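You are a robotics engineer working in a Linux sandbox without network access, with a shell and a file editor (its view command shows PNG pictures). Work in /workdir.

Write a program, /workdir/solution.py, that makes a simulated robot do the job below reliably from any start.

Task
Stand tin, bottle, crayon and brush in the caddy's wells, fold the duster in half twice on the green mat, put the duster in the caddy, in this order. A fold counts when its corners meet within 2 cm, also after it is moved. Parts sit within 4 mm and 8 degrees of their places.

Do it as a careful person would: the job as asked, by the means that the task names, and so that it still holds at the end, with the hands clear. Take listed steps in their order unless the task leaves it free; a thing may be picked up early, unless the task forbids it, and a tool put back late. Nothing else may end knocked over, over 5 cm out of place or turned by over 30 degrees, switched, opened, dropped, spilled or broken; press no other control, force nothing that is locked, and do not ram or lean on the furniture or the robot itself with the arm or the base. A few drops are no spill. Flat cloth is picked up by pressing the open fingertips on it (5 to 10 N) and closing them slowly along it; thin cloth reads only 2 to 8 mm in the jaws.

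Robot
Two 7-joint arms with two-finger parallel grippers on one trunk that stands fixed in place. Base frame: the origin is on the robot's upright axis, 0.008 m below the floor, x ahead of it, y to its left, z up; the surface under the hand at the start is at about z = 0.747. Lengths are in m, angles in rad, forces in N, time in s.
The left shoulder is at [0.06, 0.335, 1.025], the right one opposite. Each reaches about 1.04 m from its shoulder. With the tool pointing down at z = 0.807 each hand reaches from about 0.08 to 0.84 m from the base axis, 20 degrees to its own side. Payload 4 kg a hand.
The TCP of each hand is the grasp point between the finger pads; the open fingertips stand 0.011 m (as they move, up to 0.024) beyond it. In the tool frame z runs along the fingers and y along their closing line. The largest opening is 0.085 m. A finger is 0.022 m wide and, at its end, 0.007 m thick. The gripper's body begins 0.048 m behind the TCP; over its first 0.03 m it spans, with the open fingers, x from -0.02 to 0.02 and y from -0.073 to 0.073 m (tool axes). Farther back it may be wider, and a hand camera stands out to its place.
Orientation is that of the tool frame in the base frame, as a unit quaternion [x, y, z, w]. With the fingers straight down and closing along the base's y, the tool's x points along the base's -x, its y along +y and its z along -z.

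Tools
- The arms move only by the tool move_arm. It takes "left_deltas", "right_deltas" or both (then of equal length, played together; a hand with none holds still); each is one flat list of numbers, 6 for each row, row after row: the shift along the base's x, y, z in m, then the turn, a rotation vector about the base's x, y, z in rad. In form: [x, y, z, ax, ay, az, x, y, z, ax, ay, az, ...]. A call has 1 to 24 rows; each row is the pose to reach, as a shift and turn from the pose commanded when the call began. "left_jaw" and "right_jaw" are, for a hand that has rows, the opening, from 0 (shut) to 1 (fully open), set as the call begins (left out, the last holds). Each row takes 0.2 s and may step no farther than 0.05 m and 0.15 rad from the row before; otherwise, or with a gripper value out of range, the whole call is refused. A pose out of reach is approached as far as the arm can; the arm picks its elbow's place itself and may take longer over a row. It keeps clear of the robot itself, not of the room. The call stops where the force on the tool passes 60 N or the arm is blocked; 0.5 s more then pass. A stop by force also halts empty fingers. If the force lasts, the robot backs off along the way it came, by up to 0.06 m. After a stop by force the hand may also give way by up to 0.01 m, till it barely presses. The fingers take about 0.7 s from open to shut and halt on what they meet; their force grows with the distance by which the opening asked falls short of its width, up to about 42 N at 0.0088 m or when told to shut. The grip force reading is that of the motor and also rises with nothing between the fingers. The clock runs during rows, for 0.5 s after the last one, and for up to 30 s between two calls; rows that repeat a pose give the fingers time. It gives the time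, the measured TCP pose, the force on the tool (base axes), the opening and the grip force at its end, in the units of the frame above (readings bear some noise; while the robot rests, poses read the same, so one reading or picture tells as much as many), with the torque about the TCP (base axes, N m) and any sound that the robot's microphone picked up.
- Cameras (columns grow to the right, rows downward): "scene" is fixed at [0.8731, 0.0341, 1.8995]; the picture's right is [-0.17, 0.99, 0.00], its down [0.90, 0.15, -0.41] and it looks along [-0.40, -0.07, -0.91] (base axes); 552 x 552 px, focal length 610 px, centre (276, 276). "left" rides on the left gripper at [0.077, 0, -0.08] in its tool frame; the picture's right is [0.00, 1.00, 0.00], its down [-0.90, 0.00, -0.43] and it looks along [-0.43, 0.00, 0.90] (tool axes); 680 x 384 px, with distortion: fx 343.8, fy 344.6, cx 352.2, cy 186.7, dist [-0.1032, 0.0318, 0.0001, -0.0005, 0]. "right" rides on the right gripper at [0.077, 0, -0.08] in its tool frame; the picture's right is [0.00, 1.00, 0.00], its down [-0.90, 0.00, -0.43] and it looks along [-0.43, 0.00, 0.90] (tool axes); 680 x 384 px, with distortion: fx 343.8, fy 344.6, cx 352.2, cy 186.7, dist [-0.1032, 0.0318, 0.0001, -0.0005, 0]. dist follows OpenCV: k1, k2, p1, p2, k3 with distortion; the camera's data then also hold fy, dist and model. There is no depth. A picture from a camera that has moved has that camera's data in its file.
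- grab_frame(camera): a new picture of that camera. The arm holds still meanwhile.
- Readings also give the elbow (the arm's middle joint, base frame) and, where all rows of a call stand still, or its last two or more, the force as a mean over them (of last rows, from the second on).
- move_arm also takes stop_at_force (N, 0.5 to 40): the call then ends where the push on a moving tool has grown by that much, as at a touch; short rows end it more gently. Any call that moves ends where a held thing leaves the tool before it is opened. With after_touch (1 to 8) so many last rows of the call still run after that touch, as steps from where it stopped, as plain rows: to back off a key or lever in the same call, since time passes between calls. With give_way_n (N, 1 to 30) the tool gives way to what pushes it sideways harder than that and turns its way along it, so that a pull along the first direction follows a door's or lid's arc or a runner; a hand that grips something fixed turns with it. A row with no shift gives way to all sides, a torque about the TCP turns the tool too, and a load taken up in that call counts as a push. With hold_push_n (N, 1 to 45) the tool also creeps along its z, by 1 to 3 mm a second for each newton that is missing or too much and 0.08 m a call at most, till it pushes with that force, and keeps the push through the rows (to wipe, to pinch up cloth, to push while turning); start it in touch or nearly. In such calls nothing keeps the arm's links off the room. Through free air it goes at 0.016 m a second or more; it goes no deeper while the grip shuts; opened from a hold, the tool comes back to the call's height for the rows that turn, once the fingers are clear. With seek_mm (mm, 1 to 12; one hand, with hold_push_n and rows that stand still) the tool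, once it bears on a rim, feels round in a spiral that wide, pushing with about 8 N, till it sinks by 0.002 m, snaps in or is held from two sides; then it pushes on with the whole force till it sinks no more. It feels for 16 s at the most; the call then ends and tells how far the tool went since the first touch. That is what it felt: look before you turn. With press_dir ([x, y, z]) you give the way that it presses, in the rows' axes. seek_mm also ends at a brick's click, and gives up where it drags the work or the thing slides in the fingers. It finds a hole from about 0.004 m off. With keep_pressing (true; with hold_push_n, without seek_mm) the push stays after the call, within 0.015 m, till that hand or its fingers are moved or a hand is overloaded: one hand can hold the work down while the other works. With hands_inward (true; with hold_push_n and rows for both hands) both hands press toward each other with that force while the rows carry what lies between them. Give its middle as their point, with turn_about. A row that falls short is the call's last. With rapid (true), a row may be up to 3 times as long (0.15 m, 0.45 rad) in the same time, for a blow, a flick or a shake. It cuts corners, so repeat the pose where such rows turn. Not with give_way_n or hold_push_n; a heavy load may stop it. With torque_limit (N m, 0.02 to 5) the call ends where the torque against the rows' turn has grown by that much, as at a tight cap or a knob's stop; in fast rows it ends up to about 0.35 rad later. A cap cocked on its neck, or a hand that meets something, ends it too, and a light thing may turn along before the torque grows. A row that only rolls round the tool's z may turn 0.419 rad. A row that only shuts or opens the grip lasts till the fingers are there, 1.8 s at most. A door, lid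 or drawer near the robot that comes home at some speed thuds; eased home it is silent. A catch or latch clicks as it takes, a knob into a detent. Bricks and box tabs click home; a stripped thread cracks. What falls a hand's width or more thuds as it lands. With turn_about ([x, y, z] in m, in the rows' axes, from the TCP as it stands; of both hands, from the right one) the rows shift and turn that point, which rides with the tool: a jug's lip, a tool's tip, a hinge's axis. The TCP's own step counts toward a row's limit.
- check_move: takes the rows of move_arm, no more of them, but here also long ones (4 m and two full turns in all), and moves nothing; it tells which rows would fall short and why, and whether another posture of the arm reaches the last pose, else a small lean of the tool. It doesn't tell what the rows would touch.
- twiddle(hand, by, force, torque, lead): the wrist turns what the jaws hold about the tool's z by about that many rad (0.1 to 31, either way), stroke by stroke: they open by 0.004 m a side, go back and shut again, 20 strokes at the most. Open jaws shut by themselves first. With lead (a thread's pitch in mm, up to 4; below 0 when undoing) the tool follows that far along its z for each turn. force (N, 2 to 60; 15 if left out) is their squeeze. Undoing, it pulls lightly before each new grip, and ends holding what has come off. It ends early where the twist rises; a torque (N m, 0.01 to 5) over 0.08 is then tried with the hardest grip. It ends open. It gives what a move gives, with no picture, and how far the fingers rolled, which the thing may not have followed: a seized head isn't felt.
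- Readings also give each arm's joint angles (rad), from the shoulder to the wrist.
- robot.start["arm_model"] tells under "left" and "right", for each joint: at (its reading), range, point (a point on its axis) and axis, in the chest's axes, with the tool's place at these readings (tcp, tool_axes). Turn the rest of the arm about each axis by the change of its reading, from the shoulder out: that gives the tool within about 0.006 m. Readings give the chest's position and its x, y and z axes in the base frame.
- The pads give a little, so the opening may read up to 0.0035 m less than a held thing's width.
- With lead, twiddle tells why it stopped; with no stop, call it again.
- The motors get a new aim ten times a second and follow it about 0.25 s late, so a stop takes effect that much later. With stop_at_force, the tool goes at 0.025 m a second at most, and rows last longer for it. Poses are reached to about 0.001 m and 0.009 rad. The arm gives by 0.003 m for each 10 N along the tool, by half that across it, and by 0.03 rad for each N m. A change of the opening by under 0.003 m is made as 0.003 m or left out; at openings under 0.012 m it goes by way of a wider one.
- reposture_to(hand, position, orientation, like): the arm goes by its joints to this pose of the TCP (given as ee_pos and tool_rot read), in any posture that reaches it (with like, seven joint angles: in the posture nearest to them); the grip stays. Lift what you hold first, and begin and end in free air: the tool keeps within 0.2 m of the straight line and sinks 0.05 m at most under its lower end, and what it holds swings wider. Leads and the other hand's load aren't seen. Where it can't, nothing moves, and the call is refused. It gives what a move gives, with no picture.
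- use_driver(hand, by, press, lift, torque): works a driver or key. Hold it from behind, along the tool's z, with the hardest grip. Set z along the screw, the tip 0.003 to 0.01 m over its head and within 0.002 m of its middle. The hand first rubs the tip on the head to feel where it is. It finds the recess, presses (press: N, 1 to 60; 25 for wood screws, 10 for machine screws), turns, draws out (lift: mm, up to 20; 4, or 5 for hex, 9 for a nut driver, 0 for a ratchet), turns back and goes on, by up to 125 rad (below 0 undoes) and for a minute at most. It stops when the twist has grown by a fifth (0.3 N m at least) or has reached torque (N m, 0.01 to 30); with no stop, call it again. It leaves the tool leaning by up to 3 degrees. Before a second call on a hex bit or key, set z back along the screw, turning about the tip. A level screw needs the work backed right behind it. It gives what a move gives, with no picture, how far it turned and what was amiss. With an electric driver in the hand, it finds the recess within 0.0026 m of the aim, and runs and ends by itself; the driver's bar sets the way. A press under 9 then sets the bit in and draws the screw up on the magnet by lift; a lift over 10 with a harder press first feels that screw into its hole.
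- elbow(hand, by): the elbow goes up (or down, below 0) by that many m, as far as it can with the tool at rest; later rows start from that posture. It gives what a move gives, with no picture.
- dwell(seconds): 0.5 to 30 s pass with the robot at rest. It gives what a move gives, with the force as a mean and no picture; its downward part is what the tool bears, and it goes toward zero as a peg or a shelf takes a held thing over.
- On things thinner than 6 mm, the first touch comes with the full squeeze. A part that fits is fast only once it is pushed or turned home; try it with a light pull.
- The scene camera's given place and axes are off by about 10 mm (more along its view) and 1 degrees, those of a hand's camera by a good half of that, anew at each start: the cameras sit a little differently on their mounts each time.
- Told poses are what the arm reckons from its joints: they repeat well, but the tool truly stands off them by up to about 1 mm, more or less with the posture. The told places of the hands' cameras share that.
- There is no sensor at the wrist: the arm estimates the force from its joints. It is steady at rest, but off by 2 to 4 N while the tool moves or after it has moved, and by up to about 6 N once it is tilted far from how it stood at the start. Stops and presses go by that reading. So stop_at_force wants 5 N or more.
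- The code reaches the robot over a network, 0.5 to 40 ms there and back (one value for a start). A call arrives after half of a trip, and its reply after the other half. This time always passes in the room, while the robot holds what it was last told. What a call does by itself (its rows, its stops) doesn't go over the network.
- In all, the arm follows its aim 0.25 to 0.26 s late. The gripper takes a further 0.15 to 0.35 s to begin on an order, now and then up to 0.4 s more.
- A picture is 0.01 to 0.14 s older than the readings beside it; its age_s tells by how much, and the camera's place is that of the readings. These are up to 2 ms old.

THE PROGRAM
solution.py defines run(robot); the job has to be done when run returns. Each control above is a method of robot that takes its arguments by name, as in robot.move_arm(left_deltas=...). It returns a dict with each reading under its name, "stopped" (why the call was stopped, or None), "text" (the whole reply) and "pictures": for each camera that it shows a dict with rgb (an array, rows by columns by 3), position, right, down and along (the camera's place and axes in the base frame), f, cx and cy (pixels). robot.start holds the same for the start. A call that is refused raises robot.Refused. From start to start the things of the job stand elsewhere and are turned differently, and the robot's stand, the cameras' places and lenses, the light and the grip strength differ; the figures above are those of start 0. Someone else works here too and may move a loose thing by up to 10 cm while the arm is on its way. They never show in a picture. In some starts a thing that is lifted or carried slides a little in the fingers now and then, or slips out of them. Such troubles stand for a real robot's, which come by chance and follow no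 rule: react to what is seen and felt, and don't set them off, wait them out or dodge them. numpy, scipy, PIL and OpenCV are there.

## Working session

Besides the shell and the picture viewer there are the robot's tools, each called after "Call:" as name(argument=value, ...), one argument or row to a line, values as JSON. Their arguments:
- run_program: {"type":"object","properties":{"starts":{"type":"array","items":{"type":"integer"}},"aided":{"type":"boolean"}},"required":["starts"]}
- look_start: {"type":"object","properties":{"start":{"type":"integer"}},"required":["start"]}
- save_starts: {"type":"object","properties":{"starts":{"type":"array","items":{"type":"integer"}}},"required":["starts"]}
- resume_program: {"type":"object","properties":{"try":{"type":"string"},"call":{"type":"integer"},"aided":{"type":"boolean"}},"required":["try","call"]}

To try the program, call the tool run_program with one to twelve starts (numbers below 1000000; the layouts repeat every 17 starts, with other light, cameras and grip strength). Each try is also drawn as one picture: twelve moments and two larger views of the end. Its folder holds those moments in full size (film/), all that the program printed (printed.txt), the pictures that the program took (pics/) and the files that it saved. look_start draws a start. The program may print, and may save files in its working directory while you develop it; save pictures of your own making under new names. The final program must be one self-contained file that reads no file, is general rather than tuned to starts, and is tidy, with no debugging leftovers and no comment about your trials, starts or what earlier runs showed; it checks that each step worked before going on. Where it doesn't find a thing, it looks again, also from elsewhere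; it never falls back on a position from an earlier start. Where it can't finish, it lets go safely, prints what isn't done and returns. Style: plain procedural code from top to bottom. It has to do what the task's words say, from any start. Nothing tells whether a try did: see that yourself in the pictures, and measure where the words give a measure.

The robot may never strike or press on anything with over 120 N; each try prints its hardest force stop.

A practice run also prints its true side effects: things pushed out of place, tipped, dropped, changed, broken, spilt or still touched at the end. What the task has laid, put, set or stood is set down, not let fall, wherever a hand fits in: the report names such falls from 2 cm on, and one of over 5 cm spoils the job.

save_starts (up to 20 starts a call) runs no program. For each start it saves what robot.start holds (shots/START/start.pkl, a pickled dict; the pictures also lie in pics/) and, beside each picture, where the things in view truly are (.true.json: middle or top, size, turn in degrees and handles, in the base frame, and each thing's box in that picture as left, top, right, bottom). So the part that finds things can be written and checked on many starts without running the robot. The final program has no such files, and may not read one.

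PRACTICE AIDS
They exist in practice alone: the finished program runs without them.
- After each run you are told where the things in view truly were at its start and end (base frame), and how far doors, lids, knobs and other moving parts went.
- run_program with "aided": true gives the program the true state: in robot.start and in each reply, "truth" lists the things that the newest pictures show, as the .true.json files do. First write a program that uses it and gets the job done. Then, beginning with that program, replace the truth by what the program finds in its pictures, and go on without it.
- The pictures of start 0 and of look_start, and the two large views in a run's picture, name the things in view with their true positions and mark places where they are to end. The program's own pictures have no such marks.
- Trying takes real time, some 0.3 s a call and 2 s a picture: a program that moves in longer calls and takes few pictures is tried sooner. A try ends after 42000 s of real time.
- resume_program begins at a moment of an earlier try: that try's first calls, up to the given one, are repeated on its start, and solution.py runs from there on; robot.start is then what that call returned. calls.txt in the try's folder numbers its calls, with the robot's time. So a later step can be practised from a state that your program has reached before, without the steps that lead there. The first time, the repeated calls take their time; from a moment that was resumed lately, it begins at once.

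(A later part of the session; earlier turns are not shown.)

Call:
run_program(
  starts=[0],
  aided=true,
)

```text
start 0: the program ran to its end; ended at 20 s after 25 calls; force stops 0; side effects: none; picture: runs/002_start0/film.png
truly, at the start (base frame, m): caddy middle [0.52, -0.303, 0.76], turned -90.0 degrees; wax tin middle [0.63, -0.096, 0.762], turned 56.0 degrees; oil bottle middle [0.489, 0.094, 0.787], turned 161.0 degrees; filler crayon middle [0.357, -0.073, 0.78], turned -85.0 degrees; buffing brush middle [0.454, -0.053, 0.764], turned -118.0 degrees; duster middle [0.513, 0.213, 0.764], its own corners [[0.633, 0.247, 0.749], [0.535, 0.224, 0.748], [0.391, 0.116, 0.748], [0.512, 0.274, 0.748]], 25% lying open; green mat top [0.649, -0.023, 0.747], turned 89.0 degrees; caddy top [0.487, -0.303, 0.752], turned 90.0 degrees; short divider middle [0.572, -0.536, 0.763], turned -91.0 degrees
truly, at the end (base frame, m): caddy middle [0.52, -0.303, 0.76], turned -90.0 degrees; wax tin middle [0.63, -0.096, 0.762], turned 56.0 degrees; oil bottle middle [0.489, 0.094, 0.787], turned 161.0 degrees; buffing brush middle [0.454, -0.053, 0.764], turned -118.0 degrees; duster middle [0.513, 0.213, 0.764], its own corners [[0.633, 0.247, 0.749], [0.535, 0.224, 0.748], [0.391, 0.116, 0.748], [0.512, 0.274, 0.748]], 25% lying open; green mat top [0.649, -0.023, 0.747], turned 89.0 degrees; caddy top [0.487, -0.303, 0.752], turned 90.0 degrees; scrap tray middle [0.447, 0.472, 0.758], turned -91.0 degrees
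, 1.256]
left joints allow a turn about the tool's z of: [0.524, -6.283]
right joints allow a turn about the tool's z of: [6.283, -0.175]
chest position: [0.0, -0.0, 1.0246]
chest axes: [[1.0, 0.0, 0.0], [0.0, 1.0, 0.0], [0.0, 0.0, 1.0]]
pic 0.49 ['stopped', 'text', 'taken', 'truth', 'pictures']
pic 0.36 ['stopped', 'text', 'taken', 'truth', 'pictures']
pic 0.35 ['stopped', 'text', 'taken', 'truth', 'pictures']
taken
move 4 real 1.21 t 4.0 None [] [(array([-0.0128, -0.0001,  0.018 ]), [0.003, 1.319, -0.325, 0.227, 0.274, 2.049, 3.054]), (array([0.0001, 0.0005, 0.0006]), [-0.232, 0.749, -0.808, 1.546, 0.583, 1.101, 2.431])]
pic 0.4 ['stopped', 'text', 'taken', 'truth', 'pictures']
pic 0.35 ['stopped', 'text', 'taken', 'truth', 'pictures']
move 12 real 1.26 t 6.1 None [] [(array([ 0.0102,  0.0004, -0.0248]), [-0.185, 1.379, -1.555, 0.623, 1.354, 2.047, 3.053]), (array([0.0202, 0.0198, 0.0002]), [-0.129, 0.838, -0.866, 1.433, 0.695, 1.337, 2.822])]
pic 0.44 ['stopped', 'text', 'taken', 'truth', 'pictures']
pic 0.33 ['stopped', 'text', 'taken', 'truth', 'pictures']
move 5 real 0.79 t 7.8 None [] [(array([-0.0002, -0.0002,  0.0006]), [-0.473, 1.206, -1.504, 1.22, 1.204, 1.637, 2.393]), (array([-0.0006,  0.0008,  0.0007]), [-0.663, 0.557, -0.949, 1.511, 0.459, 1.311, 2.801])]
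pic 0.46 ['stopped', 'text', 'taken', 'truth', 'pictures']
move 12 real 1.42 t 10.7 None [] [(array([ 0.0002,  0.0001, -0.0007]), [-0.457, 1.093, -1.292, 1.227, 1.031, 1.496, 0.894])]
pic 0.43 ['stopped', 'text', 'taken', 'truth', 'pictures']
move 12 real 1.28 t 13.7 None [] [(array([ 0.0008, -0.0002,  0.0002]), [-0.033, 1.241, -1.41, 1.012, 1.203, 1.62, 2.183])]
pic 0.48 ['stopped', 'text', 'taken', 'truth', 'pictures']
move 6 real 0.86 t 15.5 None [] [(array([-0.0005, -0.0004, -0.0002]), [0.323, 1.218, -1.4, 1.101, 1.183, 1.587, 1.744])]
pic 0.4 ['stopped', 'text', 'taken', 'truth', 'pictures']
move 4 real 0.76 t 17.0 None [] [(array([-0.0005,  0.0004,  0.0004]), [-0.066, 1.14, -1.501, 1.613, 1.143, 1.487, 1.628])]
pic 0.41 ['stopped', 'text', 'taken', 'truth', 'pictures']
move 3 real 0.6 t 18.1 None [] [(array([ 0.0001, -0.0003,  0.0002]), [-0.099, 1.061, -1.56, 1.916, 1.094, 1.396, 1.367])]
pic 0.37 ['stopped', 'text', 'taken', 'truth', 'pictures']
move 4 real 0.97 t 20.0 None [] [(array([ 0.0008, -0.0001, -0.0009]), [-0.101, 1.178, -1.489, 1.473, 1.164, 1.534, 1.799])]
pic 0.47 ['stopped', 'text', 'taken', 'truth', 'pictures']
pic 0.33 ['stopped', 'text', 'taken', 'truth', 'pictures']
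```

```bash
cd /workdir; ls
```

```text
dev
pics
runs
shots
solution.py
start0
```

```bash
cd /workdir; ls -R runs | head -80; head -40 runs/002_start0/printed.txt; cat runs/002_start0/calls.txt | cut -c1-200 | head; df -h . ; cat > dev/tile.py <<'E'
import sys,cv2,numpy as np
# usage: tile.py out ncols scale files...
out,nc,sc=sys.argv[1],int(sys.argv[2]),float(sys.argv[3])
ims=[]
for f in sys.argv[4:]:
    a=cv2.imread(f); a=cv2.resize(a,None,fx=sc,fy=sc,interpolation=cv2.INTER_AREA if sc<1 else cv2.INTER_CUBIC)
    cv2.putText(a,'/'.join(f.split('/')[-3:])[-34:-4],(4,14),0,0.45,(255,255,255),1); ims.append(a)
H=max(a.shape[0] for a in ims);W=max(a.shape[1] for a in ims)
nr=-(-len(ims)//nc);o=np.zeros((H*nr,W*nc,3),np.uint8)
for i,a in enumerate(ims): o[i//nc*H:i//nc*H+a.shape[0],i%nc*W:i%nc*W+a.shape[1]]=a
cv2.imwrite(out,o)
E
python3 dev/tile.py dev/t.png 3 1 $(ls runs/002_start0/pics/*.png | grep -v scene | grep -v 000_)
```

```text
runs:
002_start0

runs/002_start0:
calls.txt
film
film.png
pics
pics.pkl
printed.txt
solution.py

runs/002_start0/film:
00_0s.png
01_2s.png
02_2s.png
03_8s.png
04_8s.png
05_14s.png
06_14s.png
07_20s.png
08_20s.png
09_20s.png
10_20s.png
11_20s.png

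runs/002_start0/pics:
000_left.json
000_left.png
000_right.json
000_right.png
000_scene.json
000_scene.png
002_right.json
002_right.png
003_left.json
003_left.png
004_scene.json
004_scene.png
006_right.json
006_right.png
007_left.json
007_left.png
009_right.json
009_right.png
010_left.json
010_left.png
013_right.json
013_right.png
015_right.json
015_right.png
018_right.json
018_right.png
020_right.json
020_right.png
022_right.json
022_right.png
024_right.json
024_right.png
027_right.json
027_right.png
028_scene.json
028_scene.png
move 4 real 0.79 t 1.5 None [] [(array([0.0006, 0.0002, 0.0001]), [-0.166, 0.998, -0.77, 0.668, 0.489, 2.053, 2.82]), (array([-0.0005,  0.    , -0.0004]), [-0.01, 0.918, -0.541, 0.871, 0.25, 1.857, 2.73])]
time: 1.5
left_ee_pos: [0.5425, 0.213, 0.9666]
left_tool_rot: [0.001, 0.975, 0.0, -0.223]
left_ft_force: [1.2, 0.0, -0.1]
left_wrist_torque: [-0.02, 0.28, -0.16]
left_gripper_width: 0.0853
left_gripper_force: 0.1
left_joint angles: [-0.01, 0.918, -0.541, 0.871, 0.25, 1.857, 2.73]
left_elbow: [0.3919, 0.34, 1.2829]
right_ee_pos: [0.5706, -0.3028, 0.9971]
right_tool_rot: [0.001, 0.975, -0.001, -0.223]
right_ft_force: [-1.1, -0.8, 0.8]
right_wrist_torque: [-0.29, -0.36, -0.08]
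right_gripper_width: 0.0853
right_gripper_force: 0.0
right_joint angles: [-0.166, 0.998, -0.77, 0.668, 0.489, 2.053, 2.82]
right_elbow: [0.405, -0.395, 1.256]
left joints allow a turn about the tool's z of: [0.524, -6.283]
right joints allow a turn about the tool's z of: [6.283, -0.175]
chest position: [0.0, -0.0, 1.0246]
chest axes: [[1.0, 0.0, 0.0], [0.0, 1.0, 0.0], [0.0, 0.0, 1.0]]
pic 0.49 ['stopped', 'text', 'taken', 'truth', 'pictures']
pic 0.36 ['stopped', 'text', 'taken', 'truth', 'pictures']
pic 0.35 ['stopped', 'text', 'taken', 'truth', 'pictures']
taken
move 4 real 1.21 t 4.0 None [] [(array([-0.0128, -0.0001,  0.018 ]), [0.003, 1.319, -0.325, 0.227, 0.274, 2.049, 3.054]), (array([0.0001, 0.0005, 0.0006]), [-0.232, 0.749, -0.808, 1.546, 0.583, 1.101, 2.431])]
pic 0.4 ['stopped', 'text', 'taken', 'truth', 'pictures']
pic 0.35 ['stopped', 'text', 'taken', 'truth', 'pictures']
move 12 real 1.26 t 6.1 None [] [(array([ 0.0102,  0.0004, -0.0248]), [-0.185, 1.379, -1.555, 0.623, 1.354, 2.047, 3.053]), (array([0.0202, 0.0198, 0.0002]), [-0.129, 0.838, -0.866, 1.433, 0.695, 1.337, 2.822])]
pic 0.44 ['stopped', 'text', 'taken', 'truth', 'pictures']
pic 0.33 ['stopped', 'text', 'taken', 'truth', 'pictures']
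move 5 real 0.79 t 7.8 None [] [(array([-0.0002, -0.0002,  0.0006]), [-0.473, 1.206, -1.504, 1.22, 1.204, 1.637, 2.393]), (array([-0.0006,  0.0008,  0.0007]), [-0.663, 0.557, -0.949, 1.511, 0.459, 1.311, 2.801])]
pic 0.46 ['stopped', 'text', 'taken', 'truth', 'pictures']
move 12 real 1.42 t 10.7 None [] [(array([ 0.0002,  0.0001, -0.0007]), [-0.457, 1.093, -1.292, 1.227, 1.031, 1.496, 0.894])]
pic 0.43 ['stopped', 'text', 'taken', 'truth', 'pictures']
move 12 real 1.28 t 13.7 None [] [(array([ 0.0008, -0.0002,  0.0002]), [-0.033, 1.241, -1.41, 1.012, 1.203, 1.62, 2.183])]
pic 0.48 ['stopped', 'text', 'taken', 'truth', 'pictures']
move 6 real 0.86 t 15.5 None [] [(array([-0.0005, -0.0004, -0.0002]), [0.323, 1.218, -1.4, 1.101, 1.183, 1.587, 1.744])]
pic 0.4 ['stopped', 'text', 'taken', 'truth', 'pictures']
1 1.5 s move_arm
2 1.6 s grab_frame
3 1.6 s grab_frame
4 1.6 s grab_frame
5 4.0 s move_arm
6 4.0 s grab_frame
7 4.0 s grab_frame
8 6.1 s move_arm
9 6.2 s grab_frame
10 6.2 s grab_frame
Filesystem      Size  Used Avail Use% Mounted on
/dev/vda        252G  1.4G   80G   2% /
```

View /workdir/dev/t.png

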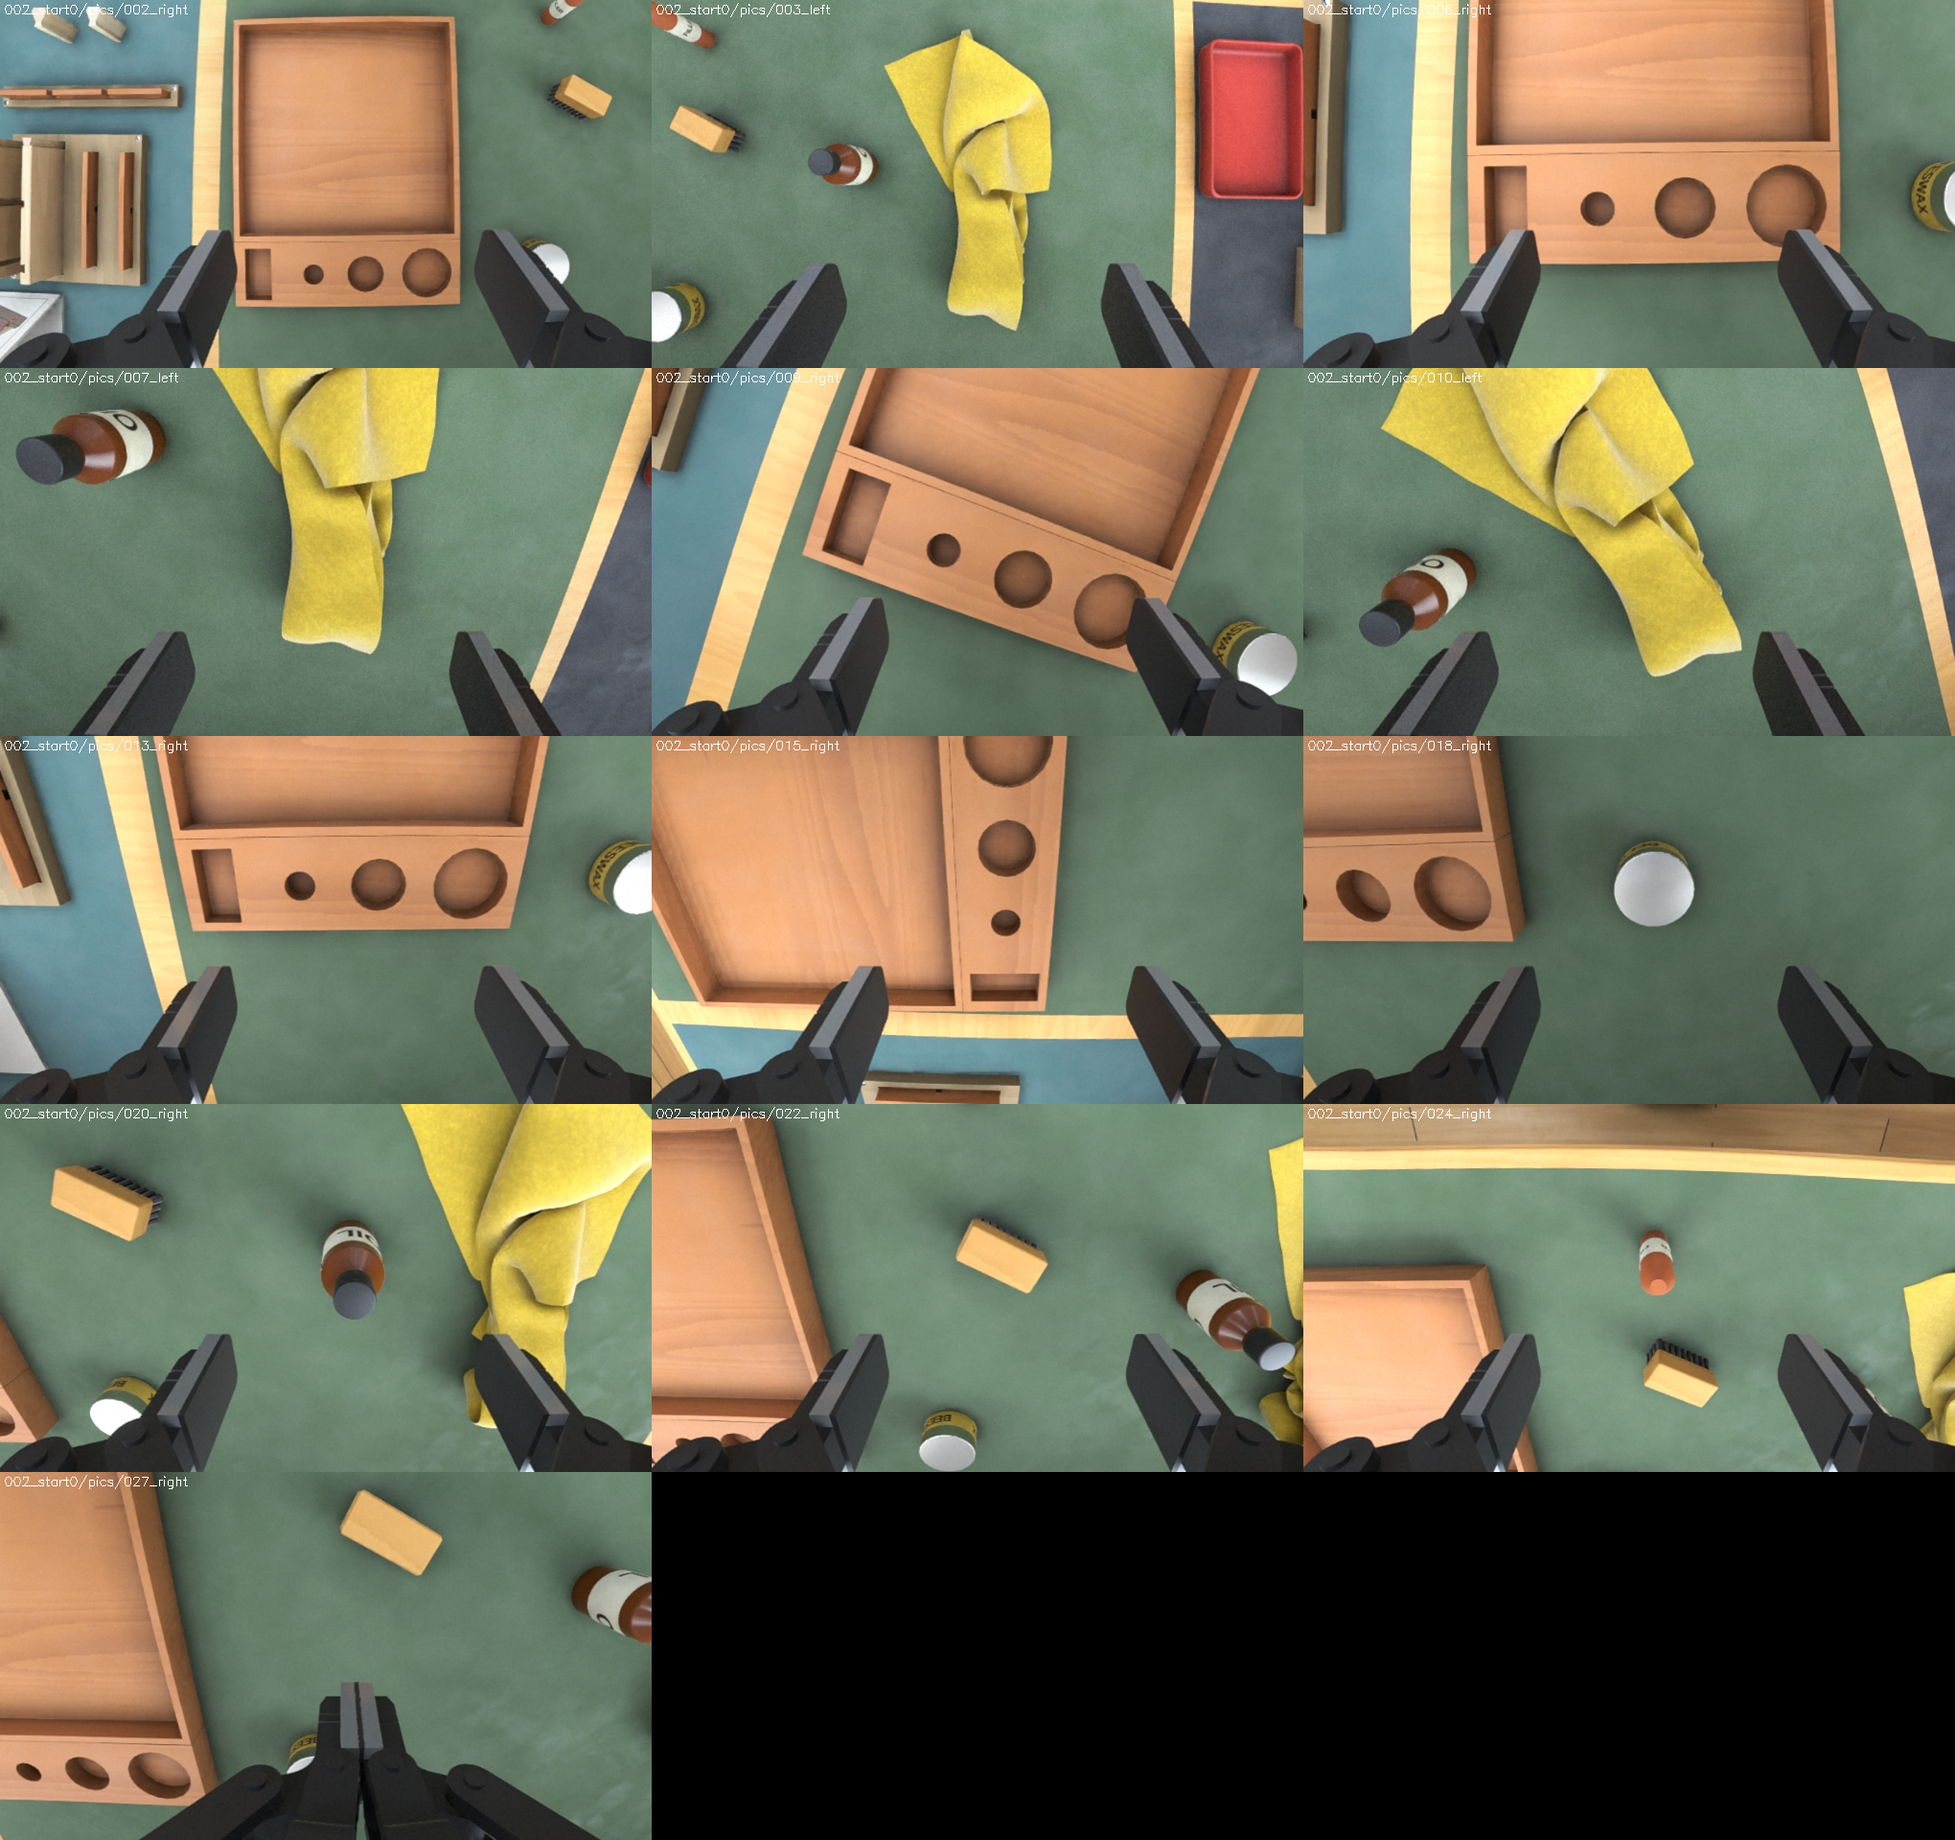

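View /workdir/runs/002_start0/film.png

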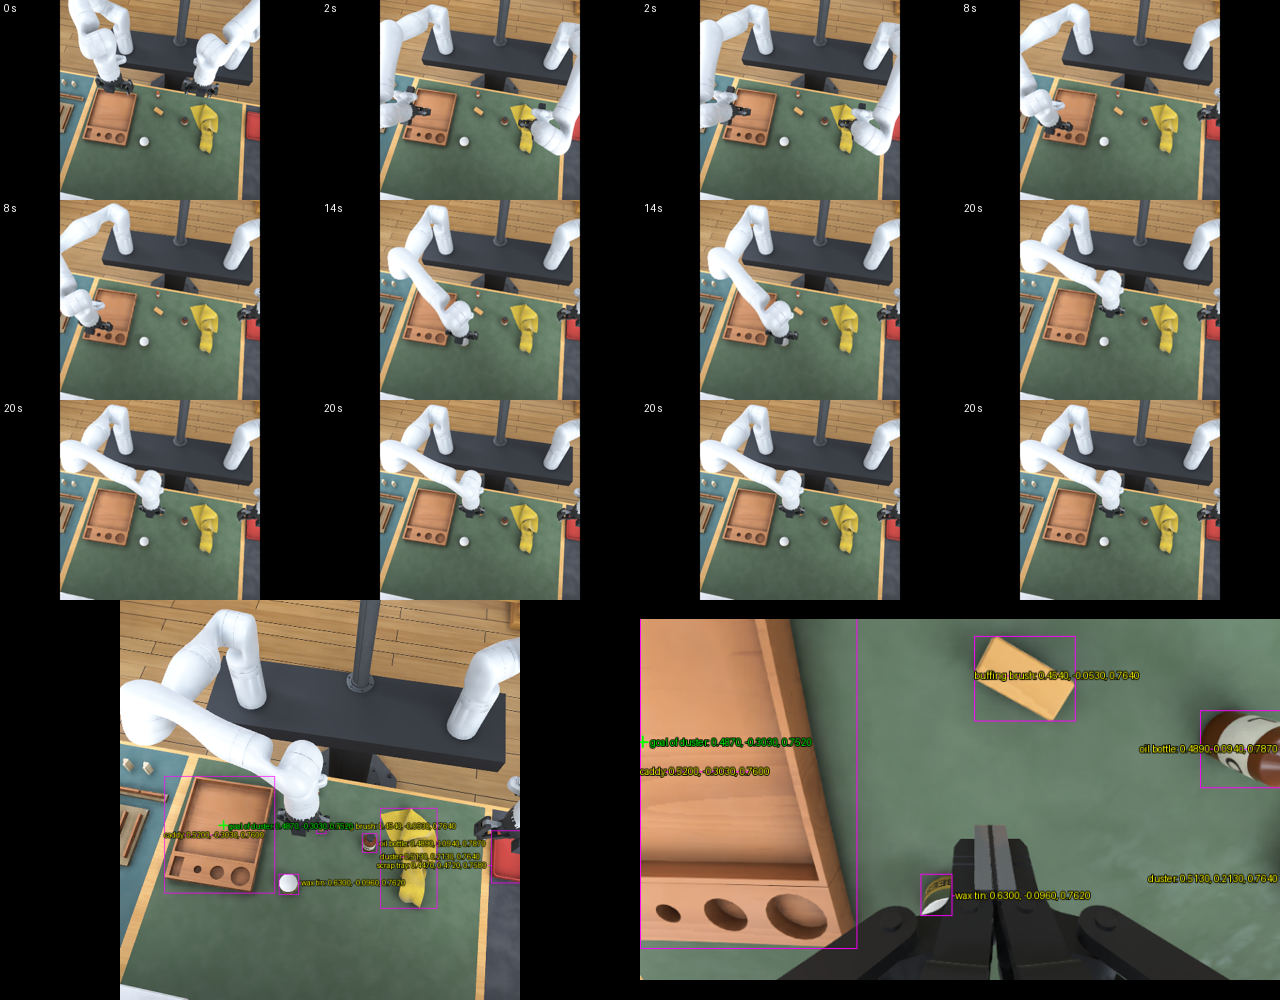

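```bash
cd /workdir; cat > dev/meas.py <<'E'
import pickle,numpy as np,cv2
P=pickle.load(open('runs/002_start0/pics.pkl','rb'))
def proj(p,X):
    R=np.array([p['right'],p['down'],p['along']]);q=(X-p['position'])@R.T
    x,y=q[...,0]/q[...,2],q[...,1]/q[...,2];k1,k2,p1,p2,k3=p.get('dist',[0]*5);r=x*x+y*y;s=1+k1*r+k2*r*r
    return np.stack([p['cx']+p['f']*(x*s+2*p1*x*y+p2*(r+2*x*x)),p['cy']+p.get('fy',p['f'])*(y*s+p1*(r+2*y*y)+2*p2*x*y)],-1)
o=[]
for i in [3,7]:
    c,r,s=P[i];p=r['pictures'][c]
    v,u=np.mgrid[0:440,0:1040]
    X=np.stack([0.52+0.06+v/4000,-0.303-0.13+u/4000,0*u+0.773],-1)
    m=proj(p,X).astype('f');a=cv2.remap(p['rgb'],m[...,0],m[...,1],cv2.INTER_CUBIC)
    a[::40,::4]=255;a[::4,::40]=255
    o.append(a)
cv2.imwrite('dev/t.png',np.vstack(o)[:,:,::-1])
print(P[0][2].keys())
E
python3 dev/meas.py
```

```text
dict_keys(['stopped', 'text', 'time', 'left_ee_pos', 'left_tool_rot', 'left_ft_force', 'left_wrist_torque', 'left_gripper_width', 'left_gripper_force', 'left_joint angles', 'left_elbow', 'right_ee_pos', 'right_tool_rot', 'right_ft_force', 'right_wrist_torque', 'right_gripper_width', 'right_gripper_force', 'right_joint angles', 'right_elbow', "left joints allow a turn about the tool's z of", "right joints allow a turn about the tool's z of", 'chest position', 'chest axes', 'truth', 'pictures'])
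```

View /workdir/dev/t.png

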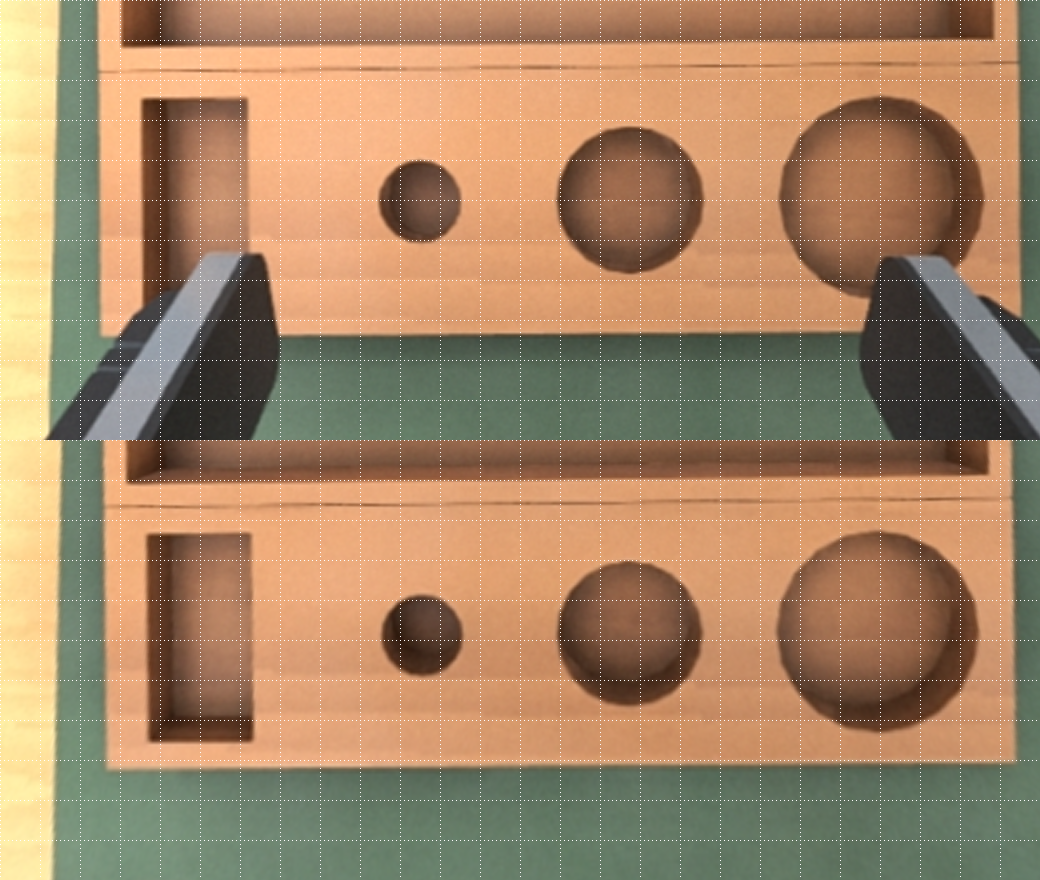

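```bash
cd /workdir; cat > dev/a_motion.py <<'E'
import cv2
import numpy as np
from scipy import ndimage
from scipy.optimize import least_squares
from scipy.spatial.transform import Rotation

HANDS = ("left", "right")
SHOULDER = {"left": np.array([0.06, 0.335, 1.025]), "right": np.array([0.06, -0.335, 1.025])}
UP = np.array([0.0, 0.0, 1.0])
JAW = 0.085

S = {}


def unit(v):
    v = np.asarray(v, float)
    return v / (np.linalg.norm(v, axis=-1, keepdims=True) + 1e-12)


def heading(angle):
    return np.array([np.cos(angle), np.sin(angle), 0.0])


def bearing(v):
    return float(np.arctan2(v[1], v[0]))


def wrap(angle, period=2 * np.pi):
    return (angle + period / 2) % period - period / 2


def turn(vector):
    return Rotation.from_rotvec(vector).as_matrix()


def at_height(point, height):
    return np.array([point[0], point[1], S["table"] + height])


def tool_axes(yaw, lean=0.0, roll=0.0):
    """Tool pointing down with its camera on the side `yaw`; `lean` swings the fingertips to that side."""
    return turn([0, 0, yaw]) @ turn([0, -lean, 0]) @ turn([roll, 0, 0]) @ np.diag([1.0, -1.0, -1.0])


def tip_reach(width):
    """How far the fingertips stand beyond the TCP at this opening."""
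    return np.sqrt(0.0575 ** 2 - (width / 2 - 0.0055) ** 2) - 0.033


def tool_pose(hand):
    return np.array(S["now"][hand + "_ee_pos"]), Rotation.from_quat(S["now"][hand + "_tool_rot"]).as_matrix()


def opening(hand):
    return S["now"][hand + "_gripper_width"]


def split_turn(axes):
    """The yaw of the tool and the swing that takes it out of the vertical."""
    swing = np.cross(-UP, axes[:, 2])
    swing = unit(swing) * np.arctan2(np.linalg.norm(swing), -axes[2, 2])
    return bearing(turn(-swing) @ axes[:, 0]), swing


def wrist_yaw(hand):
    """The tool's yaw, counted on through the turns that the last joint has made."""
    yaw = split_turn(tool_pose(hand)[1])[0]
    joints = S["now"][hand + "_joint angles"]
    rough = bearing(tool_pose(hand)[0] - SHOULDER[hand]) + joints[6] + 0.7
    return rough + wrap(yaw - rough)


def move(speed=0.2, jaws=None, wait=0, **named):
    """Take each named hand through its list of (position, axes); other names go to move_arm as they are."""
    paths = {hand: named.pop(hand) for hand in HANDS if hand in named}
    begin = {hand: tool_pose(hand) for hand in paths}
    keys = {}
    for hand, path in paths.items():
        keys[hand] = [np.r_[begin[hand][0], wrist_yaw(hand), split_turn(begin[hand][1])[1]]]
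        for place, axes in path:
            yaw, swing = split_turn(axes)
            middle = bearing(place - SHOULDER[hand]) + 0.7
            near = keys[hand][-1][3] + wrap(yaw - keys[hand][-1][3])
            keys[hand].append(np.r_[place, near if abs(near - keys[hand][-1][3]) < 0.3 else middle + wrap(yaw - middle), swing])
    rows = {hand: [] for hand in paths}
    for leg in range(len(next(iter(paths.values())))):
        steps = {hand: keys[hand][leg + 1] - keys[hand][leg] for hand in paths}
        count = max(max(np.linalg.norm(d[:3]) / (0.2 * speed), (abs(d[3]) + np.linalg.norm(d[4:])) / 0.14) for d in steps.values())
        count = max(1, int(np.ceil(count)))
        for hand in paths:
            rows[hand] += [keys[hand][leg] + steps[hand] * i / count for i in range(1, count + 1)]
    for hand in paths:
        rows[hand] += [keys[hand][-1]] * wait
        rows[hand] = [(k[:3], turn(k[4:]) @ tool_axes(k[3])) for k in rows[hand]]
    for first in range(0, len(rows[hand]), 24):
        call = dict(named)
        for hand in paths:
            part = rows[hand][first:first + 24]
            call[hand + "_deltas"] = [float(v) for place, axes in part for v in
                                      np.r_[place - begin[hand][0], Rotation.from_matrix(axes @ begin[hand][1].T).as_rotvec()]]
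            begin[hand] = part[-1]
            if jaws and hand in jaws:
                call[hand + "_jaw"] = float(np.clip(jaws[hand] / JAW, 0, 1))
        S["now"] = S["robot"].move_arm(**call)
        if S["now"]["stopped"]:
            break
    return S["now"]["stopped"]


def go(hand, place, axes, width=None, **options):
    return move(jaws=None if width is None else {hand: width}, **{hand: [(place, axes)]}, **options)


def shift(hand, by, **options):
    place, axes = tool_pose(hand)
    return go(hand, place + by, axes, **options)


def set_jaw(hand, width, wait=4, **options):
    return shift(hand, 0.0, width=width, wait=wait, **options)
E
cat > dev/x_dbg.py <<'E'


import pickle, time
PICS = []
def pic(c, tag=''):
    r = S['robot'].grab_frame(camera=c)
    p = r['pictures'][c]; p['camera'] = c; p['truth'] = r.get('truth'); p['tag'] = tag
    p['now'] = {k: v for k, v in S['now'].items() if k not in ('pictures', 'truth', 'text', 'arm_model')}
    PICS.append(p)
    for t in r.get('truth') or []:
        S.setdefault('truth', {})[t['name'] + ('' if 'centre' in t else ' top')] = t
    return p
def save():
    pickle.dump(PICS, open('pics.pkl', 'wb'))
def say(tag, h):
    n = S['now']
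    extra = [l for l in n['text'].split('\n') if not l.startswith(('left', 'right', 'time', 'chest'))]
    print(tag, n['time'], h, n[h + '_ee_pos'], 'F', n[h + '_ft_force'], 'w', n[h + '_gripper_width'], 'gf', n[h + '_gripper_force'], 'q', np.round(n[h + '_joint angles'], 1).tolist(), n['stopped'] or '', extra or '')
def cl(tag=''):
    pic('scene', tag); d = S['truth']['duster']
    print(tag, S['now']['time'], 'corners', d['own_corners'], 'open', d['lies_open'], 'top', d['top_z'])
    return np.array(d['own_corners'])
def init(robot):
    S.update(robot=robot, now=robot.start)
    for c in ('left', 'right', 'scene'): pic(c)
    S['table'] = S['truth']['green mat top']['top'][2]
E
cat > dev/e1.py <<'E'


def run(robot):
    init(robot)
    T = dict(S['truth']); h = 'right'
    c = np.array(T['caddy']['centre']); cy = np.radians(T['caddy']['yaw'])
    r = robot.check_move(right_deltas=[0.6, 0, 0, 0, 0, 0]); print(r.keys(), r['text'])
    r = robot.check_move(right_deltas=[0.1, 0, 0, 0, 0, 0]); print(r['text'])
    move(right=[(at_height([0.5, -0.25], 0.2), tool_axes(0))], left=[(at_height([0.45, 0.45], 0.25), tool_axes(0))])
    say('turned', 'right'); say('turned', 'left')
    go(h, at_height([0.6, 0.0], 0.15), tool_axes(0.4), width=0)
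    go(h, at_height([0.6, 0.0], 0.04), tool_axes(0.4))
    go(h, at_height([0.6, 0.0], 0.01), tool_axes(0.4), speed=0.01, stop_at_force=6); say('touch', h)
    shift(h, 0.15 * UP)
    for n, u, top, dia, bite in [('wax tin', -0.080, 0.029, 0.048, 0.011), ('oil bottle', -0.0175, 0.079, 0.034, 0.045), ('filler crayon', 0.0345, 0.066, 0.018, 0.03), ('buffing brush', 0.0905, 0.033, 0.024, 0.012)]:
        p = np.array(T[n]['centre']); w = c + turn([0, 0, cy]) @ [u, 0.114, 0]
        y0 = bearing(p - SHOULDER[h]); y1 = wrap(cy + np.pi / 2, np.pi)
        if 'brush' in n: y0 = y0 + wrap(np.radians(T[n]['yaw']) - y0, np.pi)
        hz = top - bite + tip_reach(dia)
        go(h, at_height(p, 0.15), tool_axes(y0), width=dia + 0.025); pic(h, n)
        go(h, at_height(p, hz), tool_axes(y0), speed=0.12)
        go(h, at_height(p, hz), tool_axes(y0)); say('at', h); print(at_height(p, hz)); pic(h, n)
        set_jaw(h, dia - 0.006); say('grip', h); pic(h, n)
        shift(h, 0.10 * UP); go(h, at_height(w, hz + 0.10), tool_axes(y1))
        go(h, at_height(w, hz + 0.032), tool_axes(y1)); say('over', h)
        go(h, at_height(w, hz + 0.032), tool_axes(y1)); say('over', h); print(at_height(w, hz + 0.032)); pic(h, n)
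        shift(h, -0.03 * UP, speed=0.012, stop_at_force=6); say('in', h); print('foot', tool_pose(h)[0][2] - hz - S['table'])
        if tool_pose(h)[0][2] - hz - S['table'] > 0.02:
            shift(h, 0, wait=5, hold_push_n=8, seek_mm=4); say('seek', h); print('foot', tool_pose(h)[0][2] - hz - S['table'])
        set_jaw(h, dia + 0.012); pic(h, n)
        shift(h, 0.12 * UP); pic(h, n); print(S['truth'][n], S['truth']['caddy'])
    go(h, at_height([0.4, -0.35], 0.25), tool_axes(0))
    cl(); save()
E
cat dev/a_motion.py dev/x_dbg.py dev/e1.py > solution.py
```

```text
(no output)
```

Call:
run_program(
  starts=[0],
  aided=true,
)

```text
start 0: the program ran to its end; ended at 93 s after 81 calls; force stops 0; side effects: none; picture: runs/003_start0/film.png
truly, at the start (base frame, m): caddy middle [0.52, -0.303, 0.76], turned -90.0 degrees; wax tin middle [0.63, -0.096, 0.762], turned 56.0 degrees; oil bottle middle [0.489, 0.094, 0.787], turned 161.0 degrees; filler crayon middle [0.357, -0.073, 0.78], turned -85.0 degrees; buffing brush middle [0.454, -0.053, 0.764], turned -118.0 degrees; duster middle [0.513, 0.213, 0.764], its own corners [[0.633, 0.247, 0.749], [0.535, 0.224, 0.748], [0.391, 0.116, 0.748], [0.512, 0.274, 0.748]], 25% lying open; green mat top [0.649, -0.023, 0.747], turned 89.0 degrees; caddy top [0.487, -0.303, 0.752], turned 90.0 degrees; short divider middle [0.572, -0.536, 0.763], turned -91.0 degrees
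truly, at the end (base frame, m): caddy middle [0.519, -0.305, 0.76], turned -90.0 degrees; wax tin middle [0.633, -0.227, 0.774], turned 33.0 degrees; oil bottle middle [0.634, -0.289, 0.799], turned 115.0 degrees; filler crayon middle [0.632, -0.34, 0.792], turned -127.0 degrees; buffing brush middle [0.631, -0.398, 0.776], turned 180.0 degrees; duster middle [0.513, 0.213, 0.764], its own corners [[0.633, 0.247, 0.749], [0.535, 0.224, 0.748], [0.391, 0.116, 0.748], [0.512, 0.274, 0.748]], 25% lying open; green mat top [0.649, -0.023, 0.747], turned 89.0 degrees; caddy top [0.486, -0.305, 0.752], turned 90.0 degrees; drawer pull middle [0.371, -0.562, 0.768], turned -91.0 degrees; long divider middle [0.445, -0.588, 0.763], turned -91.0 degrees; scrap tray middle [0.447, 0.472, 0.758], turned -91.0 degrees; short divider middle [0.572, -0.536, 0.763], turned -91.0 degrees; drawer pull middle [0.37, -0.622, 0.768], turned -91.0 degrees; short divider middle [0.571, -0.578, 0.763], turned -91.0 degrees; drawer side middle [0.57, -0.621, 0.776], turned -91.0 degrees; shelf unit middle [0.615, 0.603, 0.795], turned -91.0 degrees
 on the tool changed by as much as was asked; the commanded pose now lies on the row's line, as far along as the tool got ["stopped in row 11 (right hand): the force on the tool changed by as much as was asked; the commanded pose now lies on the row's line, as far along as the tool got"]
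foot 0.012406620590872941
{'name': 'filler crayon', 'centre': [0.634, -0.337, 0.792], 'size': [0.018, 0.018, 0.066], 'yaw': -126.0, 'tilt': 0, 'foot_top_z': [0.759, 0.825]} {'name': 'caddy', 'centre': [0.52, -0.303, 0.76], 'size': [0.228, 0.294, 0.026], 'yaw': -90.0, 'tilt': 0, 'foot_top_z': [0.747, 0.773]}
at 70.3 right [0.4537, -0.052, 0.7925] F [-1.4, -1.5, 2.2] w 0.0487 gf 0.1 q [0.4, 0.8, -0.4, 1.7, 0.4, 0.7, 0.2]  
[ 0.454      -0.053       0.79213143]
grip 72.5 right [0.4537, -0.052, 0.7924] F [-1.1, -1.2, 1.6] w 0.0239 gf 21.9 q [0.4, 0.8, -0.4, 1.7, 0.4, 0.7, 0.2]  
over 77.3 right [0.6342, -0.3935, 0.8236] F [-0.3, -0.7, 1.1] w 0.0239 gf 22.2 q [-0.2, 0.8, -0.1, 1.3, 0.1, 1.0, 0.0]  
over 78.1 right [0.6335, -0.3935, 0.8247] F [-0.1, 0.0, 0.9] w 0.0239 gf 21.8 q [-0.2, 0.8, -0.1, 1.3, 0.1, 1.0, 0.0]  
[ 0.634      -0.3935      0.82413143]
in 79.8 right [0.6334, -0.3934, 0.8182] F [-0.2, -0.3, 2.3] w 0.0239 gf 22.1 q [-0.2, 0.9, -0.1, 1.3, 0.1, 1.0, 0.0] stopped in row 6 (right hand): the force on the tool changed by as much as was asked; the commanded pose now lies on the row's line, as far along as the tool got ["stopped in row 6 (right hand): the force on the tool changed by as much as was asked; the commanded pose now lies on the row's line, as far along as the tool got"]
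foot 0.02606857257165729
seek 86.8 right [0.6339, -0.3976, 0.8058] F [-1.0, -1.0, 2.2] w 0.0239 gf 22.9 q [-0.2, 0.9, -0.1, 1.3, 0.1, 0.9, 0.1] stopped in row 6 (right hand): it sank and bears again, or is held from two sides; the commanded pose is now the measured one ['the right tool went since the first touch: [0.0, -0.0041, -0.0117]', 'stopped in row 6 (right hand): it sank and bears again, or is held from two sides; the commanded pose is now the measured one']
foot 0.013668572571657212
{'name': 'buffing brush', 'centre': [0.631, -0.398, 0.776], 'size': [0.05, 0.024, 0.033], 'yaw': 180.0, 'tilt': 0, 'foot_top_z': [0.759, 0.792]} {'name': 'caddy', 'centre': [0.519, -0.305, 0.76], 'size': [0.228, 0.294, 0.026], 'yaw': -90.0, 'tilt': 0, 'foot_top_z': [0.747, 0.773]}
 93.4 corners [[0.633, 0.247, 0.749], [0.535, 0.224, 0.748], [0.391, 0.116, 0.748], [0.512, 0.274, 0.748]] open 0.25 top 0.802
```

```bash
cd /workdir; R=$(ls -d runs/* | tail -1); echo $R; head -c 6500 $R/printed.txt; tail -2 $R/calls.txt; python3 dev/tile.py dev/t.png 5 0.55 $(ls $R/pics/*right.png | tail -20)
```

```text
runs/003_start0
dict_keys(['stopped', 'text', 'right hand would fall short', 'truth', 'pictures']) right hand would fall short: row 1 (row 1: joint 4, 6 at its end (1 is at the shoulder); short by 0.4 m and 0.0 rad; no clear posture reaches the last pose from here)
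every row is in reach
turned 3.0 right [0.4989, -0.2319, 1.0133] F [-0.4, -0.4, 2.2] w 0.0853 gf 0.0 q [-0.2, 0.5, -0.7, 1.5, 0.3, 1.3, 1.3]  
turned 3.0 left [0.4464, 0.257, 1.0203] F [2.5, 0.3, -1.6] w 0.0853 gf 0.1 q [-0.5, 1.2, -2.1, 1.7, 1.1, 2.0, 3.1]  
touch 9.4 right [0.6001, -0.0004, 0.7707] F [-0.7, -1.0, 2.8] w 0.0 gf 33.4 q [0.4, 1.1, -0.3, 1.1, 0.3, 1.1, -0.3] stopped in row 11 (right hand): the force on the tool changed by as much as was asked; the commanded pose now lies on the row's line, as far along as the tool got ["stopped in row 11 (right hand): the force on the tool changed by as much as was asked; the commanded pose now lies on the row's line, as far along as the tool got"]
at 14.4 right [0.6306, -0.0958, 0.786] F [-0.7, 0.2, 1.3] w 0.0729 gf 0.1 q [0.3, 1.0, -0.3, 1.1, 0.3, 1.0, -0.2]  
[ 0.63       -0.096       0.78644263]
grip 16.6 right [0.6307, -0.0958, 0.7862] F [-0.4, 0.5, 1.6] w 0.0481 gf 20.3 q [0.3, 1.0, -0.3, 1.1, 0.3, 1.0, -0.2]  
over 20.2 right [0.6341, -0.2231, 0.8186] F [-0.1, 0.1, 1.5] w 0.0481 gf 20.4 q [0.1, 0.9, -0.2, 1.3, 0.2, 1.0, -0.3]  
over 20.9 right [0.634, -0.2233, 0.8182] F [-1.3, -0.6, 1.4] w 0.0481 gf 20.5 q [0.1, 0.9, -0.2, 1.3, 0.2, 1.0, -0.3]  
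[ 0.634      -0.223       0.81844263]
in 23.8 right [0.6343, -0.2231, 0.7982] F [-0.3, -0.8, 1.7] w 0.0481 gf 20.6 q [0.1, 0.9, -0.2, 1.3, 0.2, 1.0, -0.3] stopped in row 12 (right hand): the force on the tool changed by as much as was asked; the commanded pose now lies on the row's line, as far along as the tool got ["stopped in row 12 (right hand): the force on the tool changed by as much as was asked; the commanded pose now lies on the row's line, as far along as the tool got"]
foot 0.011757369644735172
{'name': 'wax tin', 'centre': [0.634, -0.223, 0.774], 'size': [0.048, 0.048, 0.029], 'yaw': 33.0, 'tilt': 0, 'foot_top_z': [0.76, 0.789]} {'name': 'caddy', 'centre': [0.52, -0.303, 0.76], 'size': [0.228, 0.294, 0.026], 'yaw': -90.0, 'tilt': 0, 'foot_top_z': [0.747, 0.773]}
at 31.4 right [0.4887, 0.0934, 0.8042] F [-0.2, -0.7, 1.2] w 0.0601 gf 0.0 q [0.6, 0.9, -0.3, 1.2, 0.3, 1.0, -0.2]  
[0.489      0.094      0.80433826]
grip 33.4 right [0.4887, 0.0933, 0.804] F [-0.4, -1.0, 1.1] w 0.0328 gf 17.2 q [0.6, 0.9, -0.3, 1.2, 0.3, 1.0, -0.2]  
over 38.2 right [0.6344, -0.2857, 0.8374] F [-0.3, -0.4, 1.8] w 0.0328 gf 17.0 q [-0.0, 0.8, -0.2, 1.3, 0.1, 1.0, -0.2]  
over 38.9 right [0.6336, -0.2858, 0.8357] F [-1.3, 0.8, 0.9] w 0.0328 gf 16.3 q [-0.0, 0.8, -0.2, 1.3, 0.1, 1.0, -0.2]  
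[ 0.634      -0.2855      0.83633826]
in 41.8 right [0.634, -0.2859, 0.8163] F [-0.6, -0.2, 1.9] w 0.0328 gf 17.3 q [-0.0, 0.9, -0.2, 1.3, 0.1, 1.0, -0.2] stopped in row 11 (right hand): the force on the tool changed by as much as was asked; the commanded pose now lies on the row's line, as far along as the tool got ["stopped in row 11 (right hand): the force on the tool changed by as much as was asked; the commanded pose now lies on the row's line, as far along as the tool got"]
foot 0.011961735915986926
{'name': 'oil bottle', 'centre': [0.635, -0.285, 0.799], 'size': [0.034, 0.034, 0.079], 'yaw': 116.0, 'tilt': 0, 'foot_top_z': [0.76, 0.839]} {'name': 'caddy', 'centre': [0.52, -0.303, 0.76], 'size': [0.228, 0.294, 0.026], 'yaw': -90.0, 'tilt': 0, 'foot_top_z': [0.747, 0.773]}
at 49.7 right [0.3574, -0.0728, 0.8077] F [-0.6, -0.6, 0.6] w 0.0428 gf 0.1 q [0.5, 0.6, -0.3, 2.0, 0.3, 0.6, -0.3]  
[ 0.357      -0.073       0.80739338]
grip 51.9 right [0.3575, -0.0728, 0.8077] F [0.4, 0.0, 0.4] w 0.0181 gf 20.1 q [0.5, 0.6, -0.3, 2.0, 0.3, 0.6, -0.3]  
over 56.7 right [0.6347, -0.3372, 0.8394] F [-0.6, -0.4, 1.2] w 0.0181 gf 20.1 q [-0.1, 0.8, -0.1, 1.3, 0.1, 1.0, -0.1]  
over 57.4 right [0.6331, -0.3376, 0.8391] F [-0.4, -0.1, -0.2] w 0.0181 gf 20.3 q [-0.1, 0.8, -0.1, 1.3, 0.1, 1.0, -0.1]  
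[ 0.634      -0.3375      0.83939338]
in 60.2 right [0.6336, -0.3373, 0.8198] F [-1.1, 0.0, 2.4] w 0.0181 gf 19.9 q [-0.1, 0.8, -0.1, 1.3, 0.1, 1.0, -0.1] stopped in row 11 (right hand): the force on the tool changed by as much as was asked; the commanded pose now lies on the row's line, as far along as the tool got ["stopped in row 11 (right hand): the force on the tool changed by as much as was asked; the commanded pose now lies on the row's line, as far along as the tool got"]
foot 0.012406620590872941
{'name': 'filler crayon', 'centre': [0.634, -0.337, 0.792], 'size': [0.018, 0.018, 0.066], 'yaw': -126.0, 'tilt': 0, 'foot_top_z': [0.759, 0.825]} {'name': 'caddy', 'centre': [0.52, -0.303, 0.76], 'size': [0.228, 0.294, 0.026], 'yaw': -90.0, 'tilt': 0, 'foot_top_z': [0.747, 0.773]}
at 70.3 right [0.4537, -0.052, 0.7925] F [-1.4, -1.5, 2.2] w 0.0487 gf 0.1 q [0.4, 0.8, -0.4, 1.7, 0.4, 0.7, 0.2]  
[ 0.454      -0.053       0.79213143]
grip 72.5 right [0.4537, -0.052, 0.7924] F [-1.1, -1.2, 1.6] w 0.0239 gf 21.9 q [0.4, 0.8, -0.4, 1.7, 0.4, 0.7, 0.2]  
over 77.3 right [0.6342, -0.3935, 0.8236] F [-0.3, -0.7, 1.1] w 0.0239 gf 22.2 q [-0.2, 0.8, -0.1, 1.3, 0.1, 1.0, 0.0]  
over 78.1 right [0.6335, -0.3935, 0.8247] F [-0.1, 0.0, 0.9] w 0.0239 gf 21.8 q [-0.2, 0.8, -0.1, 1.3, 0.1, 1.0, 0.0]  
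[ 0.634      -0.3935      0.82413143]
in 79.8 right [0.6334, -0.3934, 0.8182] F [-0.2, -0.3, 2.3] w 0.0239 gf 22.1 q [-0.2, 0.9, -0.1, 1.3, 0.1, 1.0, 0.0] stopped in row 6 (right hand): the force on the tool changed by as much as was asked; the commanded pose now lies on the row's line, as far along as the tool got ["stopped in row 6 (right hand): the force on the tool changed by as much as was asked; the commanded pose now lies on the row's line, as far along as the tool got"]
foot 0.02606857257165729
seek 86.8 right [0.6339, -0.3976, 0.8058] F [-1.0, -1.0, 2.2] w 0.0239 gf 22.9 q [-0.2, 0.9, -0.1, 1.3, 0.1, 0.9, 0.1] stopped in row 6 (right hand): it sank and bears again, or is held from two sides; the commanded pose is now the measured one ['the right tool went since the first touch: [0.0, -0.0041, -0.0117]', 'stopped in row 6 (right hand): it sank and bears again, or is held from two sides; the commanded pose is now the measured one']
foot 0.013668572571657212
{'name': 'buffing brush', 'centre': [0.631, -0.398, 0.776], 'size': [0.05, 0.024, 0.033], 'yaw': 180.0, 'tilt': 0, 'foot_top_z': [0.75980 93.4 s move_arm
81 93.4 s grab_frame
```

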